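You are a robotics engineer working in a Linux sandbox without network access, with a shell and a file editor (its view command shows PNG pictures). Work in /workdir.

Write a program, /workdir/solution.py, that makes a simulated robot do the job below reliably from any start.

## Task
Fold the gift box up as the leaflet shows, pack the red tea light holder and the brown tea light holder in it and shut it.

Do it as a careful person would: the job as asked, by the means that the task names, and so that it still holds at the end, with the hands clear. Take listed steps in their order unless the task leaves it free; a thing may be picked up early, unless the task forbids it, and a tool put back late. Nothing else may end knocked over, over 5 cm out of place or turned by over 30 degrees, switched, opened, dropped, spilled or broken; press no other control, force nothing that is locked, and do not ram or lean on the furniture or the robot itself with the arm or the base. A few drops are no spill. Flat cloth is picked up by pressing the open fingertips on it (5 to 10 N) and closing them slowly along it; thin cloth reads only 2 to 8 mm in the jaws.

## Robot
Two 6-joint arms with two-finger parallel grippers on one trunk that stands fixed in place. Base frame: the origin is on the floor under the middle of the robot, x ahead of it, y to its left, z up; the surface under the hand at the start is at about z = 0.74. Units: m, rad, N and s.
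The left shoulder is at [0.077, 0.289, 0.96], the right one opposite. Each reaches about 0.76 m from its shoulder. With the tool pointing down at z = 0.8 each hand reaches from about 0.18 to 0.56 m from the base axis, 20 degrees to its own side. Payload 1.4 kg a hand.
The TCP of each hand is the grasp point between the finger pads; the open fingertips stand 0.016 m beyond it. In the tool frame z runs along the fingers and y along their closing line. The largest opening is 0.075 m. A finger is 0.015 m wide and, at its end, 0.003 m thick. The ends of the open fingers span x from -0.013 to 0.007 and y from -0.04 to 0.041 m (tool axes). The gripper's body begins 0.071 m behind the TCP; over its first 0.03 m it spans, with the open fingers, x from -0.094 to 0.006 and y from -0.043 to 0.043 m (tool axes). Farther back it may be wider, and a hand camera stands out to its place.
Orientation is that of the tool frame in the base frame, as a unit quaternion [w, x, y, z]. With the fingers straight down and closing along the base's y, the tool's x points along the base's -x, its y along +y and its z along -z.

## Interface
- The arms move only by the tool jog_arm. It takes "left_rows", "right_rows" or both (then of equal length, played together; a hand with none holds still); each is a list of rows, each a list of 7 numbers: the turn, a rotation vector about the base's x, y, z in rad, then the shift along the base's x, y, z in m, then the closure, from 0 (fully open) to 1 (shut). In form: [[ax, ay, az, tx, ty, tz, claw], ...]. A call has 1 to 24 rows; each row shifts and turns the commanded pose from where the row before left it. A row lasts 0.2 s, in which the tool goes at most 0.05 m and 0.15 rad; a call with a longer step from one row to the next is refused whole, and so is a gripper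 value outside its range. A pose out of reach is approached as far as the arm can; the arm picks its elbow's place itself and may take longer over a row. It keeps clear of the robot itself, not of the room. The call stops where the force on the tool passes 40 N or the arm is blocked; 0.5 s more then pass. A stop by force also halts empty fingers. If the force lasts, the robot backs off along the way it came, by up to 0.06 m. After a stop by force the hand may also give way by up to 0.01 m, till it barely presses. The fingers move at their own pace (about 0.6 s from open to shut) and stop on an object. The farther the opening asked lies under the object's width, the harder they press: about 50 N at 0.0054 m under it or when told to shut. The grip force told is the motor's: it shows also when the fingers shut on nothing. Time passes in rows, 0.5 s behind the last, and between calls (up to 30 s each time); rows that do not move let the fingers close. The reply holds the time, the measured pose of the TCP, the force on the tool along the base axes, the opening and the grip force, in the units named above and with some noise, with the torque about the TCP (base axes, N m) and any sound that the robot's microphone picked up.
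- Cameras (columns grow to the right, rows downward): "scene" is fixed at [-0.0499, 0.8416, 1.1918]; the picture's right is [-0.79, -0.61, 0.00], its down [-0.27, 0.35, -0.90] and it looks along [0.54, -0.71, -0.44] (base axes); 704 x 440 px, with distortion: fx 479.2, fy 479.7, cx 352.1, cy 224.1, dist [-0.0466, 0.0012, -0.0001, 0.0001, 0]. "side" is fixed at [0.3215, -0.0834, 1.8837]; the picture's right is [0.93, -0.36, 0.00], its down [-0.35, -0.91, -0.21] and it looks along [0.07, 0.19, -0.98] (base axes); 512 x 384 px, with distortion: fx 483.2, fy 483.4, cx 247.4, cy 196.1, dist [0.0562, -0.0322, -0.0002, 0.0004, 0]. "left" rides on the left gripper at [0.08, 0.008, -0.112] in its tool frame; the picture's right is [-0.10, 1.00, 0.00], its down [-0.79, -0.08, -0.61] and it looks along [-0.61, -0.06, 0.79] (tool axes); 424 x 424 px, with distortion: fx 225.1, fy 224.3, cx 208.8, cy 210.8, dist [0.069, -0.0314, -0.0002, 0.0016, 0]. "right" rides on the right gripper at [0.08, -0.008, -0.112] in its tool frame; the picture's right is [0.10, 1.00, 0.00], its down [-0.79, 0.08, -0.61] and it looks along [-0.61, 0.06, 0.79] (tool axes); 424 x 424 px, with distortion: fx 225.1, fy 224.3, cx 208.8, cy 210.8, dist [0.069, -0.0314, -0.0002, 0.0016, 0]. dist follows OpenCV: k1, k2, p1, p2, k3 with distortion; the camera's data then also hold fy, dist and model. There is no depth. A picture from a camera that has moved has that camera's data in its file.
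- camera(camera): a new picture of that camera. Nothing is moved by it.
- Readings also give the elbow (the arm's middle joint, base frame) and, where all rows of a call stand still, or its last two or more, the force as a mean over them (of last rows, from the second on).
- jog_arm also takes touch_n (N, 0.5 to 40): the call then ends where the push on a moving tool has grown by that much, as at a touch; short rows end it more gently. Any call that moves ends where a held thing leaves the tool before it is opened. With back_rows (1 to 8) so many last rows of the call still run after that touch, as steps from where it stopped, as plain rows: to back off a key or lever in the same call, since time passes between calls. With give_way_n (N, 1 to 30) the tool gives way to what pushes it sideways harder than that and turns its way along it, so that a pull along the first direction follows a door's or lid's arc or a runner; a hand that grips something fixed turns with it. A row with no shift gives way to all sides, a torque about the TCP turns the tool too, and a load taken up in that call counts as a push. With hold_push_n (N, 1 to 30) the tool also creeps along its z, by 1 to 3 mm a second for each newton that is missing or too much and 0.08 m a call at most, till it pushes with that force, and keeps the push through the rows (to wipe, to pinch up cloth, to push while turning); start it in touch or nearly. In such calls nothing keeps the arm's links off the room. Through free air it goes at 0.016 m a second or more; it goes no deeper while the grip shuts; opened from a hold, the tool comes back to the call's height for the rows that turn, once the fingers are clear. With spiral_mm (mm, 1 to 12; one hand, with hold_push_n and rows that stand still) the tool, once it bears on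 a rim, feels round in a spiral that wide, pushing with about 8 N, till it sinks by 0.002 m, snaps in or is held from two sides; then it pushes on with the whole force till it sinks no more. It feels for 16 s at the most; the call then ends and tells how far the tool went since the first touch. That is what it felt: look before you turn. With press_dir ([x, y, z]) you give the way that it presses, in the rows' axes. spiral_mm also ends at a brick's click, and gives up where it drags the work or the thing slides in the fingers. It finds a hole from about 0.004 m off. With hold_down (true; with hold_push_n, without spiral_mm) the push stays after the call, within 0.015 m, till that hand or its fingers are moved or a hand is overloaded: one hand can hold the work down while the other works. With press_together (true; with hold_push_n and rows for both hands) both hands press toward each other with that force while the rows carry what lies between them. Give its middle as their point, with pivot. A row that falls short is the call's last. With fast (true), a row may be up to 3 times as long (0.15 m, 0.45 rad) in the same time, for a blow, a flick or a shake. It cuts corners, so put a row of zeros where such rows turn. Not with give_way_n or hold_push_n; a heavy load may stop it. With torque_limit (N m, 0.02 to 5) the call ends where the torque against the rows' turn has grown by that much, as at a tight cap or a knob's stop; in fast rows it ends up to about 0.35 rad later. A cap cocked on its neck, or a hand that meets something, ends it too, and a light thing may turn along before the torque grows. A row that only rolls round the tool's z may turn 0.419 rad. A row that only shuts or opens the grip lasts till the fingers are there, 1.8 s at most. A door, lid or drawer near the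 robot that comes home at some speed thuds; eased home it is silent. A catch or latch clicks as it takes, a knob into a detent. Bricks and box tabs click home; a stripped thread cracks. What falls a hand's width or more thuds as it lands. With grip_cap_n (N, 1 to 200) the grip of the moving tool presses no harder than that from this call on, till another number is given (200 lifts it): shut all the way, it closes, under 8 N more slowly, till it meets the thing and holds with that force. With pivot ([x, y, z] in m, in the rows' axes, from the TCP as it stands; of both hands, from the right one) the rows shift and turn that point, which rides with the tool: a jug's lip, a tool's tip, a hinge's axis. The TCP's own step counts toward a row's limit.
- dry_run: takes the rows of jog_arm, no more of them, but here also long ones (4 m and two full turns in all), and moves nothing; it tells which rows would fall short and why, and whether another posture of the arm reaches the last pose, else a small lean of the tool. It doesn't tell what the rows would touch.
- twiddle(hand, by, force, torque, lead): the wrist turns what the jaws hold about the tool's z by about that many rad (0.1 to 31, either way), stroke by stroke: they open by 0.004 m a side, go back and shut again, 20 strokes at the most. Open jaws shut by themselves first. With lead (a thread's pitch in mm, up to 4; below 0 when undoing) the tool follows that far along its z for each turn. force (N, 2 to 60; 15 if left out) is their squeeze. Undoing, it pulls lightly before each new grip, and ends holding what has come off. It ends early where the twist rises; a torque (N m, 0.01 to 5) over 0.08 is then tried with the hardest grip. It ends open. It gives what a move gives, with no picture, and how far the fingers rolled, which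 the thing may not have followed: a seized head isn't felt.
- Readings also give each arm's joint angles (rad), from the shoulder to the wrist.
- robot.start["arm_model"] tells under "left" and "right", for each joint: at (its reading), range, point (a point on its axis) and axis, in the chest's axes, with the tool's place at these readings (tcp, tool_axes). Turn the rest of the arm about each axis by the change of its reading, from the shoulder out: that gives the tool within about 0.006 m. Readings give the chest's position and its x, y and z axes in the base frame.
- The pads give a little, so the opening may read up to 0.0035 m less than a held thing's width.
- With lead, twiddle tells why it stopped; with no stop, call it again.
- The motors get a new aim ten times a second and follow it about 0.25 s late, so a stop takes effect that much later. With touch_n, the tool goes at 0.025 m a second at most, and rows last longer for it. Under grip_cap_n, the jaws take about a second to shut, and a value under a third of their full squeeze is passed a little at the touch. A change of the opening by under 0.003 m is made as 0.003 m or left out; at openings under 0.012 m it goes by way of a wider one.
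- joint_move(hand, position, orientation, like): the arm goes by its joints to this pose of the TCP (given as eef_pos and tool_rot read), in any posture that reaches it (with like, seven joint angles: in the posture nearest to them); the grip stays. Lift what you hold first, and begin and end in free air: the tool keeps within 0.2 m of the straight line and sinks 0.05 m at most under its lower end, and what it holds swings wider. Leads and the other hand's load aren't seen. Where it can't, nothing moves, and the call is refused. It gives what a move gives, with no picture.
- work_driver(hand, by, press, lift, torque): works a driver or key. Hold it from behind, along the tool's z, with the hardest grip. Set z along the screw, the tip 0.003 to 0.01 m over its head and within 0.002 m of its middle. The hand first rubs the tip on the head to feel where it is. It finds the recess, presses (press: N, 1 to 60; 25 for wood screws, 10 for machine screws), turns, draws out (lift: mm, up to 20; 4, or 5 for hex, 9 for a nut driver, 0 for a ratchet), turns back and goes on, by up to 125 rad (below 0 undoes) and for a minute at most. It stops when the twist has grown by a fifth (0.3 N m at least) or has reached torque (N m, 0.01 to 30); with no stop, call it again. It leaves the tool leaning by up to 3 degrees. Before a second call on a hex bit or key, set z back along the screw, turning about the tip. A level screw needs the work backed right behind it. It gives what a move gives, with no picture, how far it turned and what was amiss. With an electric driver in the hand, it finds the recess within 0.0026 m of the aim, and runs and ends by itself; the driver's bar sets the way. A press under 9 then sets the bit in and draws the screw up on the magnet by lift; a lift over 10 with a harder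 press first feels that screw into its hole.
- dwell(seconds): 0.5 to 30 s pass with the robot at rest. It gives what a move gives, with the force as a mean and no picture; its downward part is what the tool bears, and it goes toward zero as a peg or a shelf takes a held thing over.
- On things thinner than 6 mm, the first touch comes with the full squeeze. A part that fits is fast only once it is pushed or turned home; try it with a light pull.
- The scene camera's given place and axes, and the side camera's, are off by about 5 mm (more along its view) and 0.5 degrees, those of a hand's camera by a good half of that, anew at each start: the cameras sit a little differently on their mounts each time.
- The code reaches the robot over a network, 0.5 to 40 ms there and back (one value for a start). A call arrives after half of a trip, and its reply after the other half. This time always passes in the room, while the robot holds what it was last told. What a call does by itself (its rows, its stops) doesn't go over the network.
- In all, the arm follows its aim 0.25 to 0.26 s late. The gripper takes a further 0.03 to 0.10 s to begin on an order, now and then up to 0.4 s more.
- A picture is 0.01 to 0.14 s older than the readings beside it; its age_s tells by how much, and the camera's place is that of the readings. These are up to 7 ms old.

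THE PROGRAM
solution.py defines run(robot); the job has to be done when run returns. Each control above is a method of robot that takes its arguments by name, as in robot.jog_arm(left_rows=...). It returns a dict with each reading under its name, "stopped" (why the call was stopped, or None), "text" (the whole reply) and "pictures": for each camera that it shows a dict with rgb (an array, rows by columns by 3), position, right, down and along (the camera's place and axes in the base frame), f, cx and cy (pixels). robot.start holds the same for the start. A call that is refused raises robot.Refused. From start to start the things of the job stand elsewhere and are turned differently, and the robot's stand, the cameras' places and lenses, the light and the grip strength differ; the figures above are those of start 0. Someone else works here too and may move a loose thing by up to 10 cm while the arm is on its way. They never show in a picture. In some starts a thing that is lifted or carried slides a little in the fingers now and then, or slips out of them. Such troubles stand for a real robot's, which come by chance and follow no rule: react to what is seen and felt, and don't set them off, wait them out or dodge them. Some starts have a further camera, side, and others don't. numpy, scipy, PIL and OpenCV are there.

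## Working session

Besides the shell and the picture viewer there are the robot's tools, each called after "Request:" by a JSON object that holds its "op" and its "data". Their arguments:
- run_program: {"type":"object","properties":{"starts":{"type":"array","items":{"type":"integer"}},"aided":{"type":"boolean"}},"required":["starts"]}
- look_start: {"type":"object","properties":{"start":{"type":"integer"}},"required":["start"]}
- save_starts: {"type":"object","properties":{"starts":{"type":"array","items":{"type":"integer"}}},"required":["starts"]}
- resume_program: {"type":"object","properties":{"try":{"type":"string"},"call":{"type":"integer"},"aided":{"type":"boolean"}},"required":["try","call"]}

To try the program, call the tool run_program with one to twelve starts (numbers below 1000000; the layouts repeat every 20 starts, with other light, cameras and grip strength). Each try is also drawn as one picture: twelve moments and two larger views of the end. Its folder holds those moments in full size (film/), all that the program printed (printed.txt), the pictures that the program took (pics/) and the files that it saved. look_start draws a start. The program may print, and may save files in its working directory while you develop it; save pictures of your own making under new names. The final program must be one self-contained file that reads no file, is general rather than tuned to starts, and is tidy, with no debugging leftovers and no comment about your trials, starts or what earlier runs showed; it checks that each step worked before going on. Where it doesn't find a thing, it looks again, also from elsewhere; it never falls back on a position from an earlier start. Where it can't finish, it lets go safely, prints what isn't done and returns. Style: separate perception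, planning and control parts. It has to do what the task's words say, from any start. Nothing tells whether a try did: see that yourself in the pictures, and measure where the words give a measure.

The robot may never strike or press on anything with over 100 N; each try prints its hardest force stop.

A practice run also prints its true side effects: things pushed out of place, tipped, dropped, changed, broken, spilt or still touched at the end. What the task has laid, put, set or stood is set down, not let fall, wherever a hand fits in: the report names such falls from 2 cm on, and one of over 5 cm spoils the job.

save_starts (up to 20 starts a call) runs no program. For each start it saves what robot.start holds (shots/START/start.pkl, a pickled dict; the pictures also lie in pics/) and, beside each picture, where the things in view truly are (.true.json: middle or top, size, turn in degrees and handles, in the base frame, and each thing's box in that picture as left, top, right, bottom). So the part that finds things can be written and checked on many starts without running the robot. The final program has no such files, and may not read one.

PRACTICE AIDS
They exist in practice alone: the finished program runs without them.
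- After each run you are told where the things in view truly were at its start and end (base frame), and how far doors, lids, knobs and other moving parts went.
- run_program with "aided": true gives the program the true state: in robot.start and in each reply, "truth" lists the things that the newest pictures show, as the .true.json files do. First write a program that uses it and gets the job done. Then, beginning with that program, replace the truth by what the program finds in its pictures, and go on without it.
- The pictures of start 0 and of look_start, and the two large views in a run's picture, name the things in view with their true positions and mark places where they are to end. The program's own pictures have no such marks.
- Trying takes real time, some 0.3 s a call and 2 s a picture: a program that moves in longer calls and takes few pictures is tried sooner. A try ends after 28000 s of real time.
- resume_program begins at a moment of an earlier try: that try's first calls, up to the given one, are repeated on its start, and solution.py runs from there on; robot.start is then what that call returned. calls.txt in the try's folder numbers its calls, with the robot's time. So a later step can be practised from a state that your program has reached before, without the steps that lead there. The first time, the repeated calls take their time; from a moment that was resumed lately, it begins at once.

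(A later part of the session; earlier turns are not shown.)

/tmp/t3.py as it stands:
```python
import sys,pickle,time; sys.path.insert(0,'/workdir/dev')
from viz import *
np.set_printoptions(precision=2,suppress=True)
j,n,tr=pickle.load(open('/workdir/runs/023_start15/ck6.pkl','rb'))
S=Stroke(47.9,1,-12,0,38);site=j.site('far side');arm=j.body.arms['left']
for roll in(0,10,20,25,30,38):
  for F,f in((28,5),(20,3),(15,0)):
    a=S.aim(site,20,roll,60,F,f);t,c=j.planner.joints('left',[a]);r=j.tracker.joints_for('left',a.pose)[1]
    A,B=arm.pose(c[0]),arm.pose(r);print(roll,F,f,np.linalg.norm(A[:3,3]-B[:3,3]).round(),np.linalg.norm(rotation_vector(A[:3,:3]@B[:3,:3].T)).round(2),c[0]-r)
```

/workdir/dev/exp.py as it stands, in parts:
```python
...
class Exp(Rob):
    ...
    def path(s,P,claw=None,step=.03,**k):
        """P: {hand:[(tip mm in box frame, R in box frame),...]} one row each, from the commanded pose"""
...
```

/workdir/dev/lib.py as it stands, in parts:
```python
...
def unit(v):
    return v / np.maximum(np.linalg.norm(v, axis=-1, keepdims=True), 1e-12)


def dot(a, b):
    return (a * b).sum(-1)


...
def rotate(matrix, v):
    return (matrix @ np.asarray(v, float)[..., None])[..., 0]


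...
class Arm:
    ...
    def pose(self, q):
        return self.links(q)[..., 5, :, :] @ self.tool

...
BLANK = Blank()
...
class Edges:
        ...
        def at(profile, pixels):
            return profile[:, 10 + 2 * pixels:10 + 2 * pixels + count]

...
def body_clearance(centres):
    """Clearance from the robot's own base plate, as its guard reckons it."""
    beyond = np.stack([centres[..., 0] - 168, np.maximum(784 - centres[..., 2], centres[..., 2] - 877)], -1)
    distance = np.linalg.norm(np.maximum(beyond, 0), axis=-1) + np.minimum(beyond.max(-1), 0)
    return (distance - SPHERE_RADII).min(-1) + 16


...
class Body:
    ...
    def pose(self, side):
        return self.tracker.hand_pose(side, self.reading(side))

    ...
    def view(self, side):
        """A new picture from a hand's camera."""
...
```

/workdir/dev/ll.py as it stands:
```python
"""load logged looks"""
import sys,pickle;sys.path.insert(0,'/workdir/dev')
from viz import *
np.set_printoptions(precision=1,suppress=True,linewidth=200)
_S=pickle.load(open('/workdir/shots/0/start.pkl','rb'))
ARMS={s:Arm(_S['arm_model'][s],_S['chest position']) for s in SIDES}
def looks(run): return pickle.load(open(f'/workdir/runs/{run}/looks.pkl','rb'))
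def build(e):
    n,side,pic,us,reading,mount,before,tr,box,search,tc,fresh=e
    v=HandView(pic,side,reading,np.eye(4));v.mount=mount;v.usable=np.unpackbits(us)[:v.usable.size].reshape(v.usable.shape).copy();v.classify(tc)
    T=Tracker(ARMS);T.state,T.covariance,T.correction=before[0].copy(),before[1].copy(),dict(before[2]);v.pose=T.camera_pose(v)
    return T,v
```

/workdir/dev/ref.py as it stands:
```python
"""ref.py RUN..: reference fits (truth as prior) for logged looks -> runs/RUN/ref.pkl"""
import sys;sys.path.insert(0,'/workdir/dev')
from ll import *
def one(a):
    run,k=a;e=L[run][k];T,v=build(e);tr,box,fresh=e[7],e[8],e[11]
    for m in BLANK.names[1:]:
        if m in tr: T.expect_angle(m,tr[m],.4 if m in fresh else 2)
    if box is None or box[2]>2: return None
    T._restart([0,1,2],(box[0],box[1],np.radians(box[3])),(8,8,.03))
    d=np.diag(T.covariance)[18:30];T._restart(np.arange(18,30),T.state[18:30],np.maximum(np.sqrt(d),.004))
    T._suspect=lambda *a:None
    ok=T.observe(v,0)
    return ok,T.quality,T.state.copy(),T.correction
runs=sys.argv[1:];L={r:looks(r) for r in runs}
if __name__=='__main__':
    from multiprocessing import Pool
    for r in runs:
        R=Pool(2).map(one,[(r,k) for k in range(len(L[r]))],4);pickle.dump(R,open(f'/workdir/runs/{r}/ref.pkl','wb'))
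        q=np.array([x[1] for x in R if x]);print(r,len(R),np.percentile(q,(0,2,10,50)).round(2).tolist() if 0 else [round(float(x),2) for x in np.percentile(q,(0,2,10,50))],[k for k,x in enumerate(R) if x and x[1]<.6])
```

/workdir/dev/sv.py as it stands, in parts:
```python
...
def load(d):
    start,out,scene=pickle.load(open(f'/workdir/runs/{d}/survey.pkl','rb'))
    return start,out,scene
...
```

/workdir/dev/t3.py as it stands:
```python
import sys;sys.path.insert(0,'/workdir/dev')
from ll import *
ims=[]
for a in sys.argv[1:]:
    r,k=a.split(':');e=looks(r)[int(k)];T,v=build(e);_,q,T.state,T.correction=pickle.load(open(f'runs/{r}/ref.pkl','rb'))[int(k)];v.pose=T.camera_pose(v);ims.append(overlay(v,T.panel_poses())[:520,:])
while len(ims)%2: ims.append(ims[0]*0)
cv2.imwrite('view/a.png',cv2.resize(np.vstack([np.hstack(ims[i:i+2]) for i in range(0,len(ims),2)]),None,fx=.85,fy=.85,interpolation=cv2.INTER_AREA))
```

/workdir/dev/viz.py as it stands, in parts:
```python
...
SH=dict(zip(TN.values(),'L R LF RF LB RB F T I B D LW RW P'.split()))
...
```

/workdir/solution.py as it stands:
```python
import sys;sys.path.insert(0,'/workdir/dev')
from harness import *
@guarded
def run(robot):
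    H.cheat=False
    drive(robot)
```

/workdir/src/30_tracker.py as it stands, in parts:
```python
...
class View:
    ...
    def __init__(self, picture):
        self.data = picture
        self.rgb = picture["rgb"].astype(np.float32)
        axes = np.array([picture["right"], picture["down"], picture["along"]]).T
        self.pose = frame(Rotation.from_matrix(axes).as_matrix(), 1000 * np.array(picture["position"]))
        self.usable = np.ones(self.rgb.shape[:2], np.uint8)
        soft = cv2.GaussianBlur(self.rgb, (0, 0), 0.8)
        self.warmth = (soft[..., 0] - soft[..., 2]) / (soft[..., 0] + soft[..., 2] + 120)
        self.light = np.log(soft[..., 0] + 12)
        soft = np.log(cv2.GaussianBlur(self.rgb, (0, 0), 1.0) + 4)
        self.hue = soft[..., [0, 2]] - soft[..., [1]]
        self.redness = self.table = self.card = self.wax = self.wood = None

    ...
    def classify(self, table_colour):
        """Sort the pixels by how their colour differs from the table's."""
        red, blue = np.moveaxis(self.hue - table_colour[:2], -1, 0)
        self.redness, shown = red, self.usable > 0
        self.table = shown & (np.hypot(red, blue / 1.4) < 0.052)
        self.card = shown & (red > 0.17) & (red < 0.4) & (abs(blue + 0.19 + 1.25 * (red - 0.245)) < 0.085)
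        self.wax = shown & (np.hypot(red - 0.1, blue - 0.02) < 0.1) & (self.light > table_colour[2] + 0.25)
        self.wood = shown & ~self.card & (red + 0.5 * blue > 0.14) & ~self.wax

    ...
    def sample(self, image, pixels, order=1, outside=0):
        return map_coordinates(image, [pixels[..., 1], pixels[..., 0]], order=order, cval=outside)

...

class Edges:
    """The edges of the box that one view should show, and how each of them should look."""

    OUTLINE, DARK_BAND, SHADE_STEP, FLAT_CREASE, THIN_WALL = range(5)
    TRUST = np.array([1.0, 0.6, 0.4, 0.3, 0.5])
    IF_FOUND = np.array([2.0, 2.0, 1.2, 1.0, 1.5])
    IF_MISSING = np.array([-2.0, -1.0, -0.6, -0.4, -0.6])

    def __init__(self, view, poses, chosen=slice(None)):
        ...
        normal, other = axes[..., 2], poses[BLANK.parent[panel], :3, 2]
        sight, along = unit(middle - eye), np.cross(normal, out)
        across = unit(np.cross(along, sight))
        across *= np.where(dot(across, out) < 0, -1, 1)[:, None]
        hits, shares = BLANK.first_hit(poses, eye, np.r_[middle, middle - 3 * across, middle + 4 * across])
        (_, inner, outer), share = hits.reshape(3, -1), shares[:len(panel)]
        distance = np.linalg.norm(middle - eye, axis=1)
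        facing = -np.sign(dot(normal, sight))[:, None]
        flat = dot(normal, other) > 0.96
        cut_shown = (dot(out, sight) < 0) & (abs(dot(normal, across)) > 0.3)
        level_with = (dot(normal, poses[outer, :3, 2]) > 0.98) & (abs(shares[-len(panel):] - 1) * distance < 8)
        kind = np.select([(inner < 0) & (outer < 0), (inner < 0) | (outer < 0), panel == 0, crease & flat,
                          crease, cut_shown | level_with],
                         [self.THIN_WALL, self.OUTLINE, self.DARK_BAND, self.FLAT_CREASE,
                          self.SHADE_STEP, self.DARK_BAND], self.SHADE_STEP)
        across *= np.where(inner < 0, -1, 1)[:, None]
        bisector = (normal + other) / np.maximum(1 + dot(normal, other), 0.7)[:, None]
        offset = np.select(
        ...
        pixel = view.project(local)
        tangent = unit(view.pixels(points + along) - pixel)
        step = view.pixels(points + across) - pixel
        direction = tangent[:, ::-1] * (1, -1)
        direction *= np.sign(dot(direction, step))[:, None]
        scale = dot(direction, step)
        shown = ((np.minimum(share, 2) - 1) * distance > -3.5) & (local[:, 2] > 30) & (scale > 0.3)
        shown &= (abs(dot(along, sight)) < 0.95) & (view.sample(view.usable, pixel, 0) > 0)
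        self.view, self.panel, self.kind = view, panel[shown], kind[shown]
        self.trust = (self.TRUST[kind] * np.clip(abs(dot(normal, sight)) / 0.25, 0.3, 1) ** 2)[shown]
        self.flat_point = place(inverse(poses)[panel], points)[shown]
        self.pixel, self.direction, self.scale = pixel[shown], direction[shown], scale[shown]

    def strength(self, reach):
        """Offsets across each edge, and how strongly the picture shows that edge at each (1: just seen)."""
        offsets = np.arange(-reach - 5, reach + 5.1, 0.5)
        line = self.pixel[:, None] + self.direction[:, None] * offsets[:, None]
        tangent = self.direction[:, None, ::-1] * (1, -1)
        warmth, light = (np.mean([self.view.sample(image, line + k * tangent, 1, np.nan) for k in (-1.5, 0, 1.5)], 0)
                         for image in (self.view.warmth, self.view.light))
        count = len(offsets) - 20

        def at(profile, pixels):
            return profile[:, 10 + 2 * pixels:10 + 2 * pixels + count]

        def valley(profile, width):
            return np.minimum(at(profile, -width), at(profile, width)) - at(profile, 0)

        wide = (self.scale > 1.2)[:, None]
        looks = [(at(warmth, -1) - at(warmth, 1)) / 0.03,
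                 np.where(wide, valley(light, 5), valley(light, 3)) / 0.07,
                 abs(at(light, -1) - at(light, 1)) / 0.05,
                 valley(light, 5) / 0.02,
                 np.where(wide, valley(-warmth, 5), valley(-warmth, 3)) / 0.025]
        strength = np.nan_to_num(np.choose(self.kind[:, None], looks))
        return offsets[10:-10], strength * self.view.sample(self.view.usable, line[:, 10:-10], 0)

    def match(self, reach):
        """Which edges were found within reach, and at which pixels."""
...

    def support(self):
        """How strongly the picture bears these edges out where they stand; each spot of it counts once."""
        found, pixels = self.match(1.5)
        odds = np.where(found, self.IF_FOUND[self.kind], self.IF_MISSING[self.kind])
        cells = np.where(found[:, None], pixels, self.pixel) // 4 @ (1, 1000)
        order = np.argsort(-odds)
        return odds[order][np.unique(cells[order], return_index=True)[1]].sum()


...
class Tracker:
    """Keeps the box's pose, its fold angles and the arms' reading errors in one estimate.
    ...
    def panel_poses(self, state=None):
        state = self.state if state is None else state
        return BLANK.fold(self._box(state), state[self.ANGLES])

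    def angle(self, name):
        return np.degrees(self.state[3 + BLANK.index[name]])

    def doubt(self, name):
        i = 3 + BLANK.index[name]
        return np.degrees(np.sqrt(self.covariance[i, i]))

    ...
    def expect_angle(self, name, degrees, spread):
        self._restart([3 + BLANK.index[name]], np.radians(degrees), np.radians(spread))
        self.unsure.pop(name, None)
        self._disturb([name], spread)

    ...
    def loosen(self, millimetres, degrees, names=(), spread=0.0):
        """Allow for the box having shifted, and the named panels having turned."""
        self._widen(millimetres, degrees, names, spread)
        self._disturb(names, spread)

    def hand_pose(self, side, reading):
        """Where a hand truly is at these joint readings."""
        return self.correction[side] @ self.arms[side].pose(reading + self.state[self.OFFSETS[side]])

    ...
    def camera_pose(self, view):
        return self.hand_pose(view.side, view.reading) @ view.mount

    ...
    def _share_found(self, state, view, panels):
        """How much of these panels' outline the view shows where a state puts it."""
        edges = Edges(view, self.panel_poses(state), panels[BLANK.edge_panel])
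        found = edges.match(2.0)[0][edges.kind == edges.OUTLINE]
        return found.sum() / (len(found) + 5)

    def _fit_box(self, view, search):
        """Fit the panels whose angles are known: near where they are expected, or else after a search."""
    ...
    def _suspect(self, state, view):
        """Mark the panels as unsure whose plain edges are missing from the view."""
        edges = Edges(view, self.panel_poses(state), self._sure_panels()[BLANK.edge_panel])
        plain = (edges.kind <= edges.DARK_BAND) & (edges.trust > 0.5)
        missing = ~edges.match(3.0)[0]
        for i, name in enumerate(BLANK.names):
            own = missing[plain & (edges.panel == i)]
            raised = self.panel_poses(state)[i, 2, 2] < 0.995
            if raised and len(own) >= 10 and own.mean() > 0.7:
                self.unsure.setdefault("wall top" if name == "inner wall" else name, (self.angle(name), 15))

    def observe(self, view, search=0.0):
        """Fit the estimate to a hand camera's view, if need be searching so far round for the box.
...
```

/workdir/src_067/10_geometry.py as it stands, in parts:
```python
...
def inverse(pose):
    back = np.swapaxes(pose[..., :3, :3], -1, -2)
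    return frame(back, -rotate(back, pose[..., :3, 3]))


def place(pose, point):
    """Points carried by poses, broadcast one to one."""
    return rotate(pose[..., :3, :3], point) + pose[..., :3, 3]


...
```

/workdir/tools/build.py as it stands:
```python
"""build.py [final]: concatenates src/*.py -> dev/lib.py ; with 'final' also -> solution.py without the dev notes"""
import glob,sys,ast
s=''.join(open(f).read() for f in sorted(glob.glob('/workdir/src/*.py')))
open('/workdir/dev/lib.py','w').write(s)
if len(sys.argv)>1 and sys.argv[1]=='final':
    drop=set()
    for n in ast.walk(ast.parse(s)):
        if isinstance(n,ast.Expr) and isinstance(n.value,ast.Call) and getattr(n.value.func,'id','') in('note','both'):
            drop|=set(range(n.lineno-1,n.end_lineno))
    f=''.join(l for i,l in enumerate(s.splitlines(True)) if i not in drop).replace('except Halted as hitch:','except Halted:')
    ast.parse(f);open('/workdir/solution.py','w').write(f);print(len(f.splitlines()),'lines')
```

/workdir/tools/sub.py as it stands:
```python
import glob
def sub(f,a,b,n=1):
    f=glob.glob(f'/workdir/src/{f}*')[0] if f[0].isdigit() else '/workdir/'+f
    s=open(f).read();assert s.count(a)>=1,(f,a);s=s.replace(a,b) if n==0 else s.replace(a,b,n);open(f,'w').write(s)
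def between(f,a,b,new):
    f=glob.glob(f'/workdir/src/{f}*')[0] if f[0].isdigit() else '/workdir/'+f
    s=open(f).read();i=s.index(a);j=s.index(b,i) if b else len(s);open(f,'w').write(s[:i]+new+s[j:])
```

View /workdir/view/a.png

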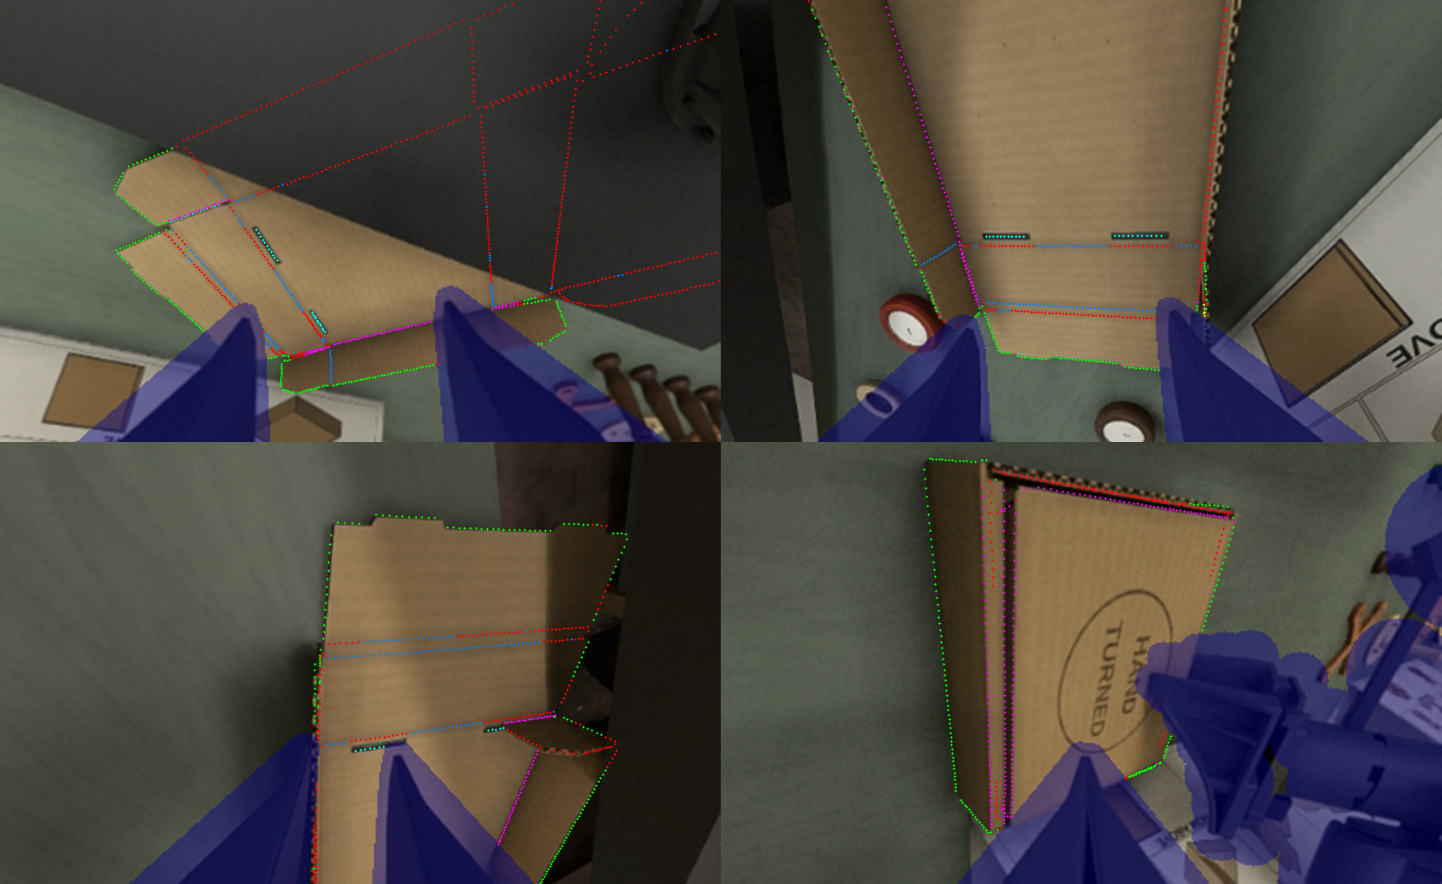

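```bash
cd /workdir; grep -n "^[A-Z_, ]* = " src/10_geometry.py; cat > /tmp/e.py <<'E'
from sub import *
sub('30','''        self.view, self.panel, self.kind = view''','''        shown &= ~behind_plate(eye, points)
        self.view, self.panel, self.kind = view''')
sub('30','''class Edges:''','''def behind_plate(eye, points):
    """Which points the robot's own base plate hides from an eye."""
    shares = (np.array(PLATE_HEIGHTS)[:, None] - points[:, 2]) / np.maximum(eye[2] - points[:, 2], 1)
    return ((points[:, 0] + shares * (eye[0] - points[:, 0]) < PLATE_FRONT + 8) & (shares > 0) & (shares < 1)).any(0)


class Edges:''')
sub('30','''    def support(self):
        """How strongly the picture bears these edges out where they stand; each spot of it counts once."""
        found, pixels = self.match(1.5)
        odds = np.where(found, self.IF_FOUND[self.kind], self.IF_MISSING[self.kind])
''','''    def uncovered(self):
        """Which edges have nothing foreign in front of them."""
        return self.view.sample(self.view.plain, self.pixel - 3 * self.direction, 0) > 0

    def support(self):
        """How strongly the picture bears these edges out where they stand; each spot of it counts once."""
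        found, pixels = self.match(1.5)
        odds = np.where(found, self.IF_FOUND[self.kind], self.IF_MISSING[self.kind] * (0.3 + 0.7 * self.uncovered()))
''')
sub('30','''        found = edges.match(2.0)[0][edges.kind == edges.OUTLINE]
        return found.sum() / (len(found) + 5)
''','''        found = edges.match(2.0)[0]
        weight = edges.trust * (edges.kind == edges.OUTLINE) * np.where(found | edges.uncovered(), 1, 0.3)
        return weight @ found / (weight.sum() + 5)
''')
sub('30','(edges.trust > 0.5)','(edges.trust > 0.5) & edges.uncovered()')
sub('30','self.card = self.wax = self.wood = None','self.card = self.plain = self.wax = self.wood = None')
sub('30','''        self.wax = shown''','''        self.plain = cv2.dilate(np.uint8(self.card | self.table), np.ones((5, 5), np.uint8))
        self.wax = shown''')
sub('10','\nTABLE = ','\nPLATE_FRONT, PLATE_HEIGHTS = 152.0, (800.0, 861.0)\nTABLE = ')
sub('50','''    beyond = np.stack([centres[..., 0] - 168, np.maximum(784 - centres[..., 2], centres[..., 2] - 877)], -1)
''','''    height = abs(centres[..., 2] - np.mean(PLATE_HEIGHTS)) - np.ptp(PLATE_HEIGHTS) / 2
    beyond = np.stack([centres[..., 0] - PLATE_FRONT, height], -1) - 16
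''')
E
PYTHONPATH=tools python3 /tmp/e.py; python3 tools/build.py
cat > dev/bench.py <<'E'
"""bench.py [-v] [-s step] : perturb the reference state of logged looks, see whether observe() recovers (1 and 2 views)"""
import sys,time;sys.path.insert(0,'/workdir/dev')
from ll import *
runs=[a for a in sys.argv[1:] if a[0]=='0'] or '067_start24 067_start26 067_start27 067_start29 067_start30 067_start32 065_start21 062_start31'.split()
L={r:looks(r) for r in runs};REF={r:pickle.load(open(f'/workdir/runs/{r}/ref.pkl','rb')) for r in runs}
def ang(T,m): return T.angle(m)+(T.angle('inner wall') if m=='wall top' else 0)
def tru(tr,m): return tr[m]+(tr.get('inner wall',0) if m=='wall top' else 0)
def one(a,show=False):
    run,k=a;e=L[run][k];ref=REF[run][k];T,v=build(e);tr,fresh=e[7],e[11];rng=np.random.default_rng(k)
    vague=[m for m in BLANK.names[1:] if T.doubt(m)>6 and m!='inner wall']
    if not ref or ref[1]<.55 or not vague or len(vague)>4 or e[9]: return None
    d=np.sqrt(np.diag(T.covariance))[18:30];T.state[:18]=ref[2][:18];T.state[18:30]=ref[2][18:30]+rng.normal(size=12)*.003
    T.covariance=np.diag(np.r_[2,2,.01,[np.radians(.1)],np.radians([.2 if abs(T.angle(m))<3 else 1 for m in BLANK.names[1:]]),np.maximum(d,.004),T.SLACK_SPREAD]**2)
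    big=rng.random()<.3;sh=rng.normal(size=3)*((20,20,.06) if big else (4,4,.02));T.state[:3]+=sh;T.loosen(4,1.5)
    for m in vague: T.expect_angle(m,max(T.angle(m)+rng.normal()*10,0 if 'ear' not in m else -50),10)
    a0={m:ang(T,m) for m in vague};t=time.time();ok=T.observe(v);t=time.time()-t
    rel=lambda T,v:inverse(T.box)@T.hand_pose(v.side,v.reading)
    R,_=build(e);R.state,R.correction=ref[2],ref[3];pe=np.linalg.norm(place(rel(T,v)@inverse(rel(R,v)),(0,0,0)))
    e1={m:(ang(T,m)-tru(tr,m),T.doubt(m)) for m in vague if m in fresh};e2={}
    if show: return T,v
    n=L[run][k+1] if k+1<len(L[run]) else None
    if ok and n and n[0]-e[0]<8 and all(abs(n[7].get(m,0)-tr.get(m,0))<1 for m in vague) and np.hypot(*(np.subtract(n[8],e[8])[:2]))<2:
        T.observe(build(n)[1]);e2={m:(ang(T,m)-tru(tr,m),m in T.unsure) for m in vague if m in fresh}
    other=[f'{SH[m]}{T.angle(m):.0f}({tr[m]:.0f})' for m in fresh if m not in vague and m not in('inner wall','wall top') and abs(T.angle(m)-tr[m])>7]
    return run,k,ok,T.quality,pe,big,e1,e2,other,t
if __name__=='__main__':
    from multiprocessing import Pool
    R=[r for r in Pool(2).map(one,[(r,k) for r in runs for k in range(len(L[r]))],4) if r]
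    for run,k,ok,q,pe,big,e1,e2,other,t in R:
        b1=[f'{SH[m]}{x:+.0f}~{d:.0f}' for m,(x,d) in e1.items() if abs(x)>5 and d<3];b2=[f'2:{SH[m]}{x:+.0f}{"?"*u}' for m,(x,u) in e2.items() if abs(x)>5]
        if '-v' in sys.argv and (not ok or pe>7 or b1 or b2 or other): print(run[-2:],f'#{k} q{q:.2f} pe{pe:.0f}','B'*big,*b1,*b2,*other)
    E1=np.array([x for r in R if r[2] for x in r[6].values()]);E2=np.array([x for r in R for x in r[7].values()])
    f=lambda x:[round(float(v),1) for v in np.percentile(abs(x),(50,90,98))]
    print(len(R),'fail',sum(not r[2] for r in R),'pose>7',sum(r[2] and r[4]>7 for r in R),'| 1 view',len(E1),f(E1[:,0]),'confident wrong',((abs(E1[:,0])>5)&(E1[:,1]<3)).sum(),'| 2 views',len(E2),f(E2[:,0]),'sure wrong',((abs(E2[:,0])>5)&(E2[:,1]==0)).sum(),'unsure',int(E2[:,1].sum()),'other',sum(bool(r[8]) for r in R),'t%.2f'%np.mean([r[9] for r in R]))
E
export OMP_NUM_THREADS=1 OPENBLAS_NUM_THREADS=1; python3 dev/ref.py 067_start24 067_start26 067_start27 067_start29 067_start30 067_start32 065_start21 062_start31;  time python3 dev/bench.py -v
```

```text
35:SIDES = ("left", "right")
36:TABLE = 740.0
37:X, Y, Z = np.eye(3)
100:OPEN = 75.0
101:TIP_Z = 16.0
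102:TIP_X = 5.4
103:CAMERA = np.array([80.0, 0.0, -112.0])
105:HAND_SPHERES = [(0, 1, 11, 5, 1), (-3, 2, 0, 8, 1), (4, 5, -15, 9, 1), (3, 7, -35, 13, 1), (5, 23, -54, 12, 1),
110:WRIST_SPHERES = [(-71, 0, -7, 48), (-17, 0, -51, 50), (0, 0, -91, 57)]
111:FOREARM_SPHERES = [(14, 0, -64, 34), (-6, 0, -129, 43), (0, 0, -180, 45), (10, 0, -230, 45), (60, 0, -245, 45)]
112:UPPER_ARM_SPHERES = [(0, 0, -60, 46), (0, 0, -125, 44)]
113:_HAND = np.array(HAND_SPHERES + [(x, -y, z, r, f) for x, y, z, r, f in HAND_SPHERES if y], float)
114:SPHERE_RADII = np.r_[_HAND[:, 3], [s[3] for s in WRIST_SPHERES + FOREARM_SPHERES + UPPER_ARM_SPHERES]]
115:BULKY = (SPHERE_RADII > 12) | (SPHERE_RADII == 5)
133:    JOINTS = [0, 1, 3, 4, 5, 6]
134:    STIFFNESS = np.array([80e3, 80e3, 80e3, 10e3, 10e3, 10e3])
135:    FLEX = 0.08     # what the links give unread, as a share of what the motors give
067_start24 111 [0.77, 0.81, 0.88, 0.94] []
067_start26 50 [0.76, 0.81, 0.84, 0.94] []
067_start27 63 [0.77, 0.82, 0.85, 0.93] []
067_start29 160 [0.61, 0.72, 0.85, 0.92] []
067_start30 108 [0.77, 0.82, 0.86, 0.94] []
067_start32 57 [0.79, 0.82, 0.87, 0.94] []
065_start21 137 [0.6, 0.73, 0.82, 0.92] []
062_start31 57 [0.63, 0.69, 0.85, 0.92] []multiprocessing.pool.RemoteTraceback: 
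"""
Traceback (most recent call last):
  File "/workdir/dev/bench.py", line 23, in one
    T.observe(build(n)[1]);e2={m:(ang(T,m)-tru(tr,m),m in T.unsure) for m in vague if m in fresh}
    ~~~~~~~~~^^^^^^^^^^^^^
  File "/workdir/dev/lib.py", line 833, in observe
    settled += [name] * (len(views) > 1 and lead > 25)
               ~~~~~~~^~~~~~~~~~~~~~~~~~~~~~~~~~~~~~~~
TypeError: can't multiply sequence by non-int of type 'numpy.bool'
"""

The above exception was the direct cause of the following exception:

Traceback (most recent call last):
  File "/workdir/dev/bench.py", line 28, in <module>
    R=[r for r in Pool(2).map(one,[(r,k) for r in runs for k in range(len(L[r]))],4) if r]
                  ~~~~~~~~~~~^^^^^^^^^^^^^^^^^^^^^^^^^^^^^^^^^^^^^^^^^^^^^^^^^^^^^^^
TypeError: can't multiply sequence by non-int of type 'numpy.bool'

real	0m38.910s
user	1m15.053s
sys	0m0.576s
```

```bash
cd /workdir; PYTHONPATH=tools python3 -c "
from sub import *
sub('30','''            settled += [name] * (len(views) > 1 and lead > 25)
''','''            if len(views) > 1 and lead > 25:
                settled.append(name)
''')"; python3 tools/build.py; export OMP_NUM_THREADS=1 OPENBLAS_NUM_THREADS=1; time python3 dev/bench.py -v
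```

```text
24 #39 q0.93 pe1 B 2:LB-6?
24 #41 q0.37 pe1  L-13~1 2:L-13?
24 #56 q0.94 pe0  LB2(-19)
24 #79 q0.96 pe1 B T-6~2 LF77(84) RF69(83)
24 #83 q0.96 pe2  T-6~2
26 #19 q0.35 pe1  L-19~1 2:L-19?
26 #33 q0.96 pe3 B R-5~1 2:R-5
27 #39 q0.93 pe1 B 2:LB-6?
29 #9 q0.95 pe6 B R+5~1 2:R+6
29 #19 q0.94 pe0  2:RB+6?
29 #37 q0.71 pe1 B L-16~1
29 #39 q0.68 pe11 B L+6~2 LF+11~2 2:L-8 2:LF+15?
29 #62 q0.90 pe9 B RF+6~1
29 #85 q0.54 pe5 B T+11~2 2:T+7? RF97(82)
29 #113 q0.92 pe2 B LB96(83)
29 #115 q0.96 pe3  LF65(81)
29 #120 q0.96 pe1  LF91(81)
29 #138 q0.41 pe13 B F+7~2 2:F+7? LF71(84) RF66(82)
29 #140 q0.87 pe6 B F-15~2
29 #151 q0.80 pe0  2:T+9?
29 #154 q0.84 pe0  2:F+5? 2:T-30
29 #155 q0.88 pe5 B T-29~2 RF43(83)
29 #156 q0.78 pe5 B F-8~2 2:F-6? 2:T+15?
29 #157 q0.84 pe1  2:T-12?
30 #33 q0.93 pe7 B
30 #37 q0.90 pe1 B 2:LB+11?
30 #38 q0.84 pe0  2:LB-18?
30 #73 q0.95 pe1  RF72(83)
30 #75 q0.93 pe3 B T-7~2
32 #13 q0.87 pe8 B
32 #35 q0.45 pe1  L-16~1 2:L-16?
32 #37 q0.91 pe1 B L-7~1
21 #32 q0.92 pe2  2:LB-6?
21 #39 q0.56 pe0 B LB7(-1)
21 #42 q0.97 pe0  LB13(-1)
21 #60 q0.96 pe0  LF98(83)
21 #75 q0.86 pe5 B T-8~1 2:T-6
21 #77 q0.92 pe9 B T+10~1 RF93(83)
21 #79 q0.72 pe12 B T-22~2 2:T-23 LB94(83)
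21 #90 q0.90 pe0  LF73(83)
21 #114 q0.95 pe0  LW+8~1
21 #117 q0.89 pe1 B P-11~2 2:P-10
21 #119 q0.89 pe7 B P-14~2 2:P-8
21 #135 q0.89 pe2 B P-25~1
31 #8 q0.88 pe12 B 2:RW+8
31 #21 q0.94 pe0  LW+9~1 LF73(90)
31 #37 q0.77 pe5 B B-6~1
207 fail 0 pose>7 9 | 1 view 294 [2.0, 6.7, 19.2] confident wrong 27 | 2 views 278 [1.5, 4.8, 14.8] sure wrong 9 unsure 44 other 16 t0.30
real	1m14.358s
user	2m24.973s
sys	0m0.947s
```

```bash
cd /workdir; cat > /tmp/e.py <<'E'
from sub import *
between('30','''        warmth, light = (np.mean(''','''        count = len(offsets)''','''        warmth = np.mean([self.view.sample(self.view.warmth, line + k * tangent, 1, np.nan) for k in (-1.5, 0, 1.5)], 0)
        lights = np.array([self.view.sample(self.view.light, line + k * tangent, 1, np.nan) for k in range(-4, 5, 2)])
        light, flutes = lights.mean(0), np.diff(lights, axis=0).std(0)
''')
sub('30','''np.where(wide, valley(light, 5), valley(light, 3)) / 0.07,''','''np.maximum(np.where(wide, valley(light, 5), valley(light, 3)) / 0.07, valley(-flutes, 5) / 0.03),''')
E
PYTHONPATH=tools python3 /tmp/e.py; python3 tools/build.py; export OMP_NUM_THREADS=1 OPENBLAS_NUM_THREADS=1; python3 dev/bench.py -v | tr '\n' ';'
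```

```text
24 #39 q0.93 pe1 B 2:LB-6?;24 #41 q0.78 pe1  L-13~1;26 #19 q0.35 pe1  L-19~1 2:L-19?;26 #33 q0.95 pe3 B R-5~1 2:R-5;27 #39 q0.93 pe1 B 2:LB-6?;29 #9 q0.95 pe5 B 2:R+6;29 #62 q0.90 pe9 B RF+7~1;29 #138 q0.68 pe14 B F+9~1 2:F+10;29 #140 q0.88 pe4 B F-8~1;29 #148 q0.93 pe1  T+5~2;29 #151 q0.86 pe0  2:T-15?;29 #154 q0.86 pe0  2:F+9? 2:T-38;29 #155 q0.85 pe3 B T-27~2;29 #156 q0.81 pe2 B T-26~3 2:F+9;29 #157 q0.84 pe0  2:T-12?;29 #159 q0.78 pe6  F+6~1 T-5~1;30 #8 q0.94 pe2 B 2:R+5;30 #33 q0.93 pe7 B;30 #37 q0.90 pe1 B 2:LB+15?;30 #38 q0.84 pe0  2:LB-18?;30 #75 q0.96 pe2 B T-6~2;30 #77 q0.50 pe14 B T+22~1 2:T+22? LF95(81) RF98(83);32 #13 q0.87 pe8 B;32 #35 q0.45 pe1  L-16~1 2:L-16?;21 #32 q0.92 pe1  2:LB-6?;21 #42 q0.97 pe0  LB21(-1);21 #75 q0.92 pe4 B T-5~1;21 #79 q0.72 pe13 B T-23~2 2:T-23 LF67(82) LB99(83);21 #114 q0.95 pe0  LW+8~1;21 #117 q0.89 pe1 B P-11~2 2:P-10;21 #119 q0.89 pe5 B P-8~1 2:P-7;21 #135 q0.88 pe2 B P-25~1;31 #8 q0.88 pe11 B 2:RW+8;31 #21 q0.94 pe0  LW+9~1;31 #37 q0.69 pe6 B B-7~1;207 fail 0 pose>7 7 | 1 view 294 [1.8, 5.3, 20.9] confident wrong 22 | 2 views 278 [1.3, 3.6, 15.4] sure wrong 10 unsure 32 other 3 t0.34;
```

```bash
cd /workdir; cat > dev/prof.py <<'E'
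"""prof.py RUN:k:panel.. support profile round the reference state"""
import sys;sys.path.insert(0,'/workdir/dev')
from ll import *
HS={v:k for k,v in SH.items()}
for a in sys.argv[1:]:
    r,k,m=a.split(':');m=HS[m];e=looks(r)[int(k)];T,v=build(e);_,q,T.state,T.correction=pickle.load(open(f'runs/{r}/ref.pkl','rb'))[int(k)];v.pose=T.camera_pose(v)
    i=BLANK.index[m];ch=BLANK.moved_by[BLANK.edge_panel,i];a0=T.angle(m);o=[]
    for d in range(-26,27,2):
        s=T.state.copy();s[3+i]+=np.radians(d);E=Edges(v,T.panel_poses(s),ch);o.append(round(E.support()))
    E=Edges(v,T.panel_poses(),ch);f=E.match(1.5)[0]
    print(a,round(a0),round(e[7][m]),o[:13],o[13],o[14:],[(int((E.kind==c).sum()),int(f[E.kind==c].sum())) for c in range(5)])
E
python3 dev/prof.py 067_start26:19:L 067_start32:35:L 067_start24:41:L 065_start21:117:P 065_start21:135:P 065_start21:114:LW 062_start31:21:LW 067_start30:38:LB 067_start29:155:T; python3 dev/t3.py 067_start26:19 065_start21:117 067_start30:38 065_start21:114
```

```text
067_start26:19:L 84 84 [-69, -71, -28, 96, 5, 140, 67, 82, 81, 81, 79, 84, 281] 305 [149, 87, 90, 95, 81, 76, 71, 66, 51, 45, 37, 36, 15] [(94, 93), (86, 84), (14, 11), (26, 16), (0, 0)]
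067_start32:35:L 84 84 [-81, -104, -96, -88, 34, 90, 139, 97, 55, 60, 63, 74, 214] 264 [87, 69, 123, 124, 75, 69, 63, 44, 46, 31, 9, -21, -24] [(99, 96), (86, 81), (10, 5), (12, 0), (0, 0)]
067_start24:41:L 83 83 [-57, -68, -68, -61, -58, 79, 68, 39, 90, 49, 55, 52, 194] 169 [62, 53, 44, 47, 38, 43, 52, 48, 28, 20, 12, 13, -4] [(70, 69), (58, 45), (0, 0), (0, 0), (0, 0)]
065_start21:117:P 24 24 [67, 61, 74, 72, 72, 78, 88, 92, 100, 102, 73, 67, 57] 37 [41, 27, 17, -67, -96, -106, -110, -111, -111, -117, -115, -110, -116] [(69, 56), (0, 0), (51, 4), (0, 0), (0, 0)]
065_start21:135:P 92 92 [121, 25, -6, -4, 39, 39, 52, 55, 55, 55, 55, 55, 55] 56 [55, 55, 56, 53, 55, 54, 55, 57, 58, 55, 57, 79, 97] [(0, 0), (0, 0), (59, 58), (0, 0), (0, 0)]
065_start21:114:LW 99 99 [-47, -45, -53, -39, -28, -29, -31, -30, -15, -9, 40, 68, 52] 70 [68, 43, 120, 128, 62, 45, 36, 38, 38, 41, 39, 34, 39] [(87, 87), (0, 0), (0, 0), (0, 0), (0, 0)]
062_start31:21:LW 63 64 [-46, -44, -40, -34, -38, -38, -31, -25, -23, -18, -13, 65, 107] 58 [10, 74, 18, 129, 131, 46, 40, 40, 39, 40, 42, 41, 43] [(87, 58), (0, 0), (0, 0), (0, 0), (0, 0)]
067_start30:38:LB 0 0 [0, 0, 0, 0, 0, 0, 0, 0, 0, 0, 0, 0, 0] 0 [0, 0, 0, 0, 0, 0, 0, 0, 0, 0, 0, 0, 0] [(0, 0), (0, 0), (0, 0), (0, 0), (0, 0)]
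067_start29:155:T 40 40 [-22, -27, -4, -53, -6, -79, -66, -51, -38, -12, -1, -5, 2] 0 [-13, 8, 40, 22, -27, -88, -128, -105, -113, -108, -120, -111, -116] [(73, 34), (36, 0), (0, 0), (0, 0), (0, 0)]
```

View /workdir/view/a.png

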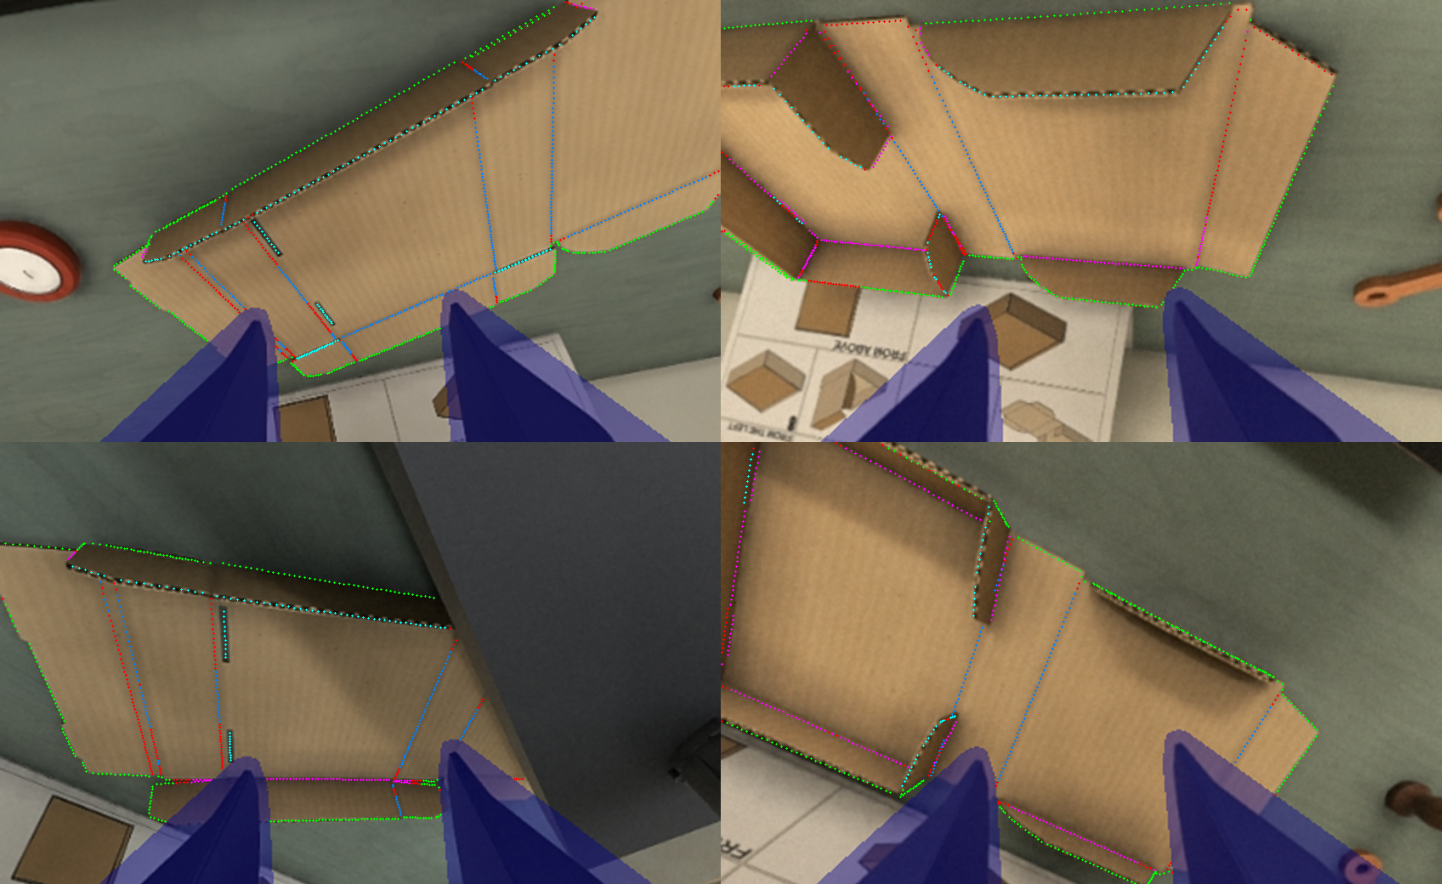

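```bash
cd /workdir; cat > /tmp/d.py <<'E'
import sys;sys.path.insert(0,'/workdir/dev');sys.argv=['x']
from bench import *
o=Tracker._scan
def sc(self,state,views,name):
    r=o(self,state,views,name);print(name,[round(float(x),1) for x in self.unsure[name]],[round(float(x),1) for x in r]);return r
Tracker._scan=sc
T,v=one(('067_start26',19),True);print(T.angle('near side'))
T,v=one(('067_start32',35),True);print(T.angle('near side'))
# texture statistics
S=[]
for r in runs:
  for k in range(0,len(L[r]),5):
    ref=REF[r][k]
    if not ref or ref[1]<.8: continue
    T,v=build(L[r][k]);T.state,T.correction=ref[2],ref[3];v.pose=T.camera_pose(v);P=T.panel_poses();E=Edges(v,P)
    d=cKDTree(BLANK.edge_point).query(E.flat_point*[1,1,0])[1];out=BLANK.edge_out[d];cr=BLANK.edge_crease[d]
    pt=place(P[E.panel],E.flat_point);si=unit(pt-v.pose[:3,3]);face=-dot(rotate(P[E.panel,:3,:3],out),si)
    offs=np.arange(-7,7.1,.5);line=E.pixel[:,None]+E.direction[:,None]*offs[:,None];tg=E.direction[:,None,::-1]*(1,-1)
    li=np.array([v.sample(v.light,line+j*tg,1,np.nan) for j in range(-4,5,2)]);fl=np.diff(li,axis=0).std(0)
    t=(fl[:,11:18]-np.maximum(fl[:,1:8],fl[:,21:28])).max(1)
    S.append(np.c_[t,E.kind,abs(out[:,0]),face,E.scale,cr])
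S=np.nan_to_num(np.vstack(S))
for lo,hi in((0,.3),(.3,.6),(.6,1)):
  for s0,s1 in((.3,.55),(.55,.75),(.75,1.1),(1.1,5)):
    m=(S[:,1]==1)&(S[:,2]>.9)&(S[:,3]>lo)&(S[:,3]<=hi)&(S[:,4]>s0)&(S[:,4]<=s1)&(S[:,5]==0)
    if m.sum()>20: print('face',lo,'scale',s0,m.sum(),(100*np.percentile(S[m,0],(10,25,50))).round(1))
m=(S[:,1]==2);print('steps',(100*np.percentile(S[m,0],(50,90,97))).round(1));m=(S[:,1]==1)&(S[:,2]<.1);print('along flutes',(100*np.percentile(S[m,0],(50,90,97))).round(1))
E
export OMP_NUM_THREADS=1 OPENBLAS_NUM_THREADS=1; python3 /tmp/d.py
```

```text
near side [72.1, 10.0] [65.5, 77.5]
near front ear [-10.3, 10.0] [-1.4, 28.7]
near back ear [2.8, 10.0] [-1.0, 46.1]
65.18849633220111
near side [75.9, 10.0] [69.3, 60.7]
near front ear [5.5, 10.0] [-0.3, 11.3]
near back ear [8.6, 10.0] [-2.5, 40.4]
68.79150831749183
face 0 scale 0.55 101 [-0.   0.3  1.3]
face 0 scale 0.75 225 [-0.2  0.7  1.6]
face 0 scale 1.1 46 [1.3 2.3 3.8]
face 0.3 scale 0.3 246 [-1.1  0.   1. ]
face 0.3 scale 0.55 236 [-0.1  0.6  1.4]
face 0.3 scale 0.75 316 [-0.5  0.6  3.1]
face 0.3 scale 1.1 226 [-6.2  0.   5.7]
face 0.6 scale 0.3 30 [-1.2 -0.6  0.2]
face 0.6 scale 0.55 216 [-1.   0.5  2.9]
face 0.6 scale 0.75 492 [0.4 1.7 6. ]
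face 0.6 scale 1.1 1115 [ 1.2 10.6 18.6]
steps [0.5 2.8 6.6]
along flutes [ 2.4 12.2 19.3]
```

```bash
cd /workdir; cat > /tmp/d.py <<'E'
import sys;sys.path.insert(0,'/workdir/dev');sys.argv=['x']
from bench import *
o=Tracker._scan
def sc(self,state,views,name):
    if name=='near side':
        i=BLANK.index[name];s=state.copy()
        for a in (62,65,68,72,78,81,83,84,85,87):
            s[3+i]=np.radians(a);E=Edges(views[-1][0],self.panel_poses(s),BLANK.edge_panel==i);f=E.match(1.5)[0]
            print(a,round(E.support()),[(int((E.kind==c).sum()),int(f[E.kind==c].sum())) for c in range(5)])
    return o(self,state,views,name)
Tracker._scan=sc
T,v=one(('067_start26',19),True)
E
export OMP_NUM_THREADS=1 OPENBLAS_NUM_THREADS=1; python3 /tmp/d.py
```

```text
62 -47 [(51, 0), (0, 0), (52, 51), (0, 0), (0, 0)]
65 52 [(102, 51), (0, 0), (0, 0), (0, 0), (0, 0)]
68 48 [(101, 50), (1, 1), (0, 0), (0, 0), (0, 0)]
72 -131 [(52, 0), (51, 0), (0, 0), (0, 0), (0, 0)]
78 -128 [(52, 0), (51, 0), (0, 0), (0, 0), (0, 0)]
81 -130 [(52, 0), (51, 0), (0, 0), (0, 0), (0, 0)]
83 -63 [(52, 0), (51, 24), (0, 0), (0, 0), (0, 0)]
84 -3 [(52, 0), (51, 49), (0, 0), (0, 0), (0, 0)]
85 -10 [(52, 0), (51, 48), (0, 0), (0, 0), (0, 0)]
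87 -110 [(52, 0), (51, 6), (0, 0), (0, 0), (0, 0)]
```

```bash
cd /workdir; cat > /tmp/e.py <<'E'
from sub import *
sub('30','''        found, pixels = self.match(1.5)
        odds = np.where(found, self.IF_FOUND[self.kind], self.IF_MISSING[self.kind] * (0.3 + 0.7 * self.uncovered()))
''','''        found, pixels = self.match(3.5)
        near = found * np.clip(1.25 - np.linalg.norm(pixels - self.pixel, axis=1) / 4, 0, 1)
        odds = near * self.IF_FOUND[self.kind] + (1 - near) * self.IF_MISSING[self.kind] * (0.3 + 0.7 * self.uncovered())
''')
sub('30','''        flat = dot(normal, other) > 0.96
''','''        flat = dot(normal, other) > 0.6
''')
sub('30','''                 abs(at(light, -1) - at(light, 1)) / 0.05,
                 valley(light, 5) / 0.02,
''','''                 step,
                 np.maximum(valley(light, 5) / 0.02, step),
''')
sub('30','''        wide = (self.scale > 1.2)[:, None]
''','''        wide, step = (self.scale > 1.2)[:, None], abs(at(light, -1) - at(light, 1)) / 0.05
''')
E
PYTHONPATH=tools python3 /tmp/e.py; python3 tools/build.py; export OMP_NUM_THREADS=1 OPENBLAS_NUM_THREADS=1; python3 dev/bench.py -v | tr '\n' ';'
```

```text
24 #39 q0.93 pe1 B 2:LB-6?;26 #33 q0.96 pe3 B R-5~1 2:R-5;27 #39 q0.93 pe1 B 2:LB-6?;29 #9 q0.95 pe4 B 2:R+6;29 #39 q0.90 pe4 B LF+6~1;29 #62 q0.90 pe9 B RF+7~1;29 #107 q0.72 pe21 B T+13~1 2:T+11 LF92(81);29 #138 q0.68 pe13 B F+9~1 2:F+10;29 #140 q0.87 pe4 B F-8~1;29 #148 q0.93 pe1  F-5~1 T+5~2;29 #151 q0.84 pe0  2:T-14?;29 #152 q0.87 pe1  T-15~2;29 #154 q0.84 pe0  2:T+8;29 #155 q0.85 pe3 B T-27~2;29 #156 q0.79 pe3 B T+7~2 2:F-5? 2:T+9?;29 #157 q0.82 pe0  2:T-11?;30 #33 q0.93 pe9 B;30 #37 q0.90 pe1 B 2:LB+17?;30 #38 q0.85 pe0  2:LB-18?;30 #75 q0.92 pe2 B T-6~2;30 #77 q0.53 pe15 B T+22~1 2:T+21 RF100(83) LF96(81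);32 #13 q0.87 pe8 B;32 #17 q0.86 pe1  2:RF+5?;21 #32 q0.92 pe1  2:LB-6?;21 #42 q0.97 pe0  LB10(-1);21 #79 q0.75 pe11 B T-21~1 2:T-19 LF68(82) LB96(83);21 #114 q0.95 pe0  LW+8~1;21 #117 q0.92 pe1 B P-7~2 2:P-7;21 #119 q0.89 pe6 B P-10~2 2:P-7;21 #135 q0.85 pe2 B P-26~1;31 #8 q0.88 pe11 B 2:RW+8;31 #21 q0.94 pe0  LW+9~1;207 fail 0 pose>7 8 | 1 view 294 [1.8, 5.3, 17.8] confident wrong 19 | 2 views 278 [1.2, 4.0, 10.7] sure wrong 10 unsure 28 other 4 t0.37;
```

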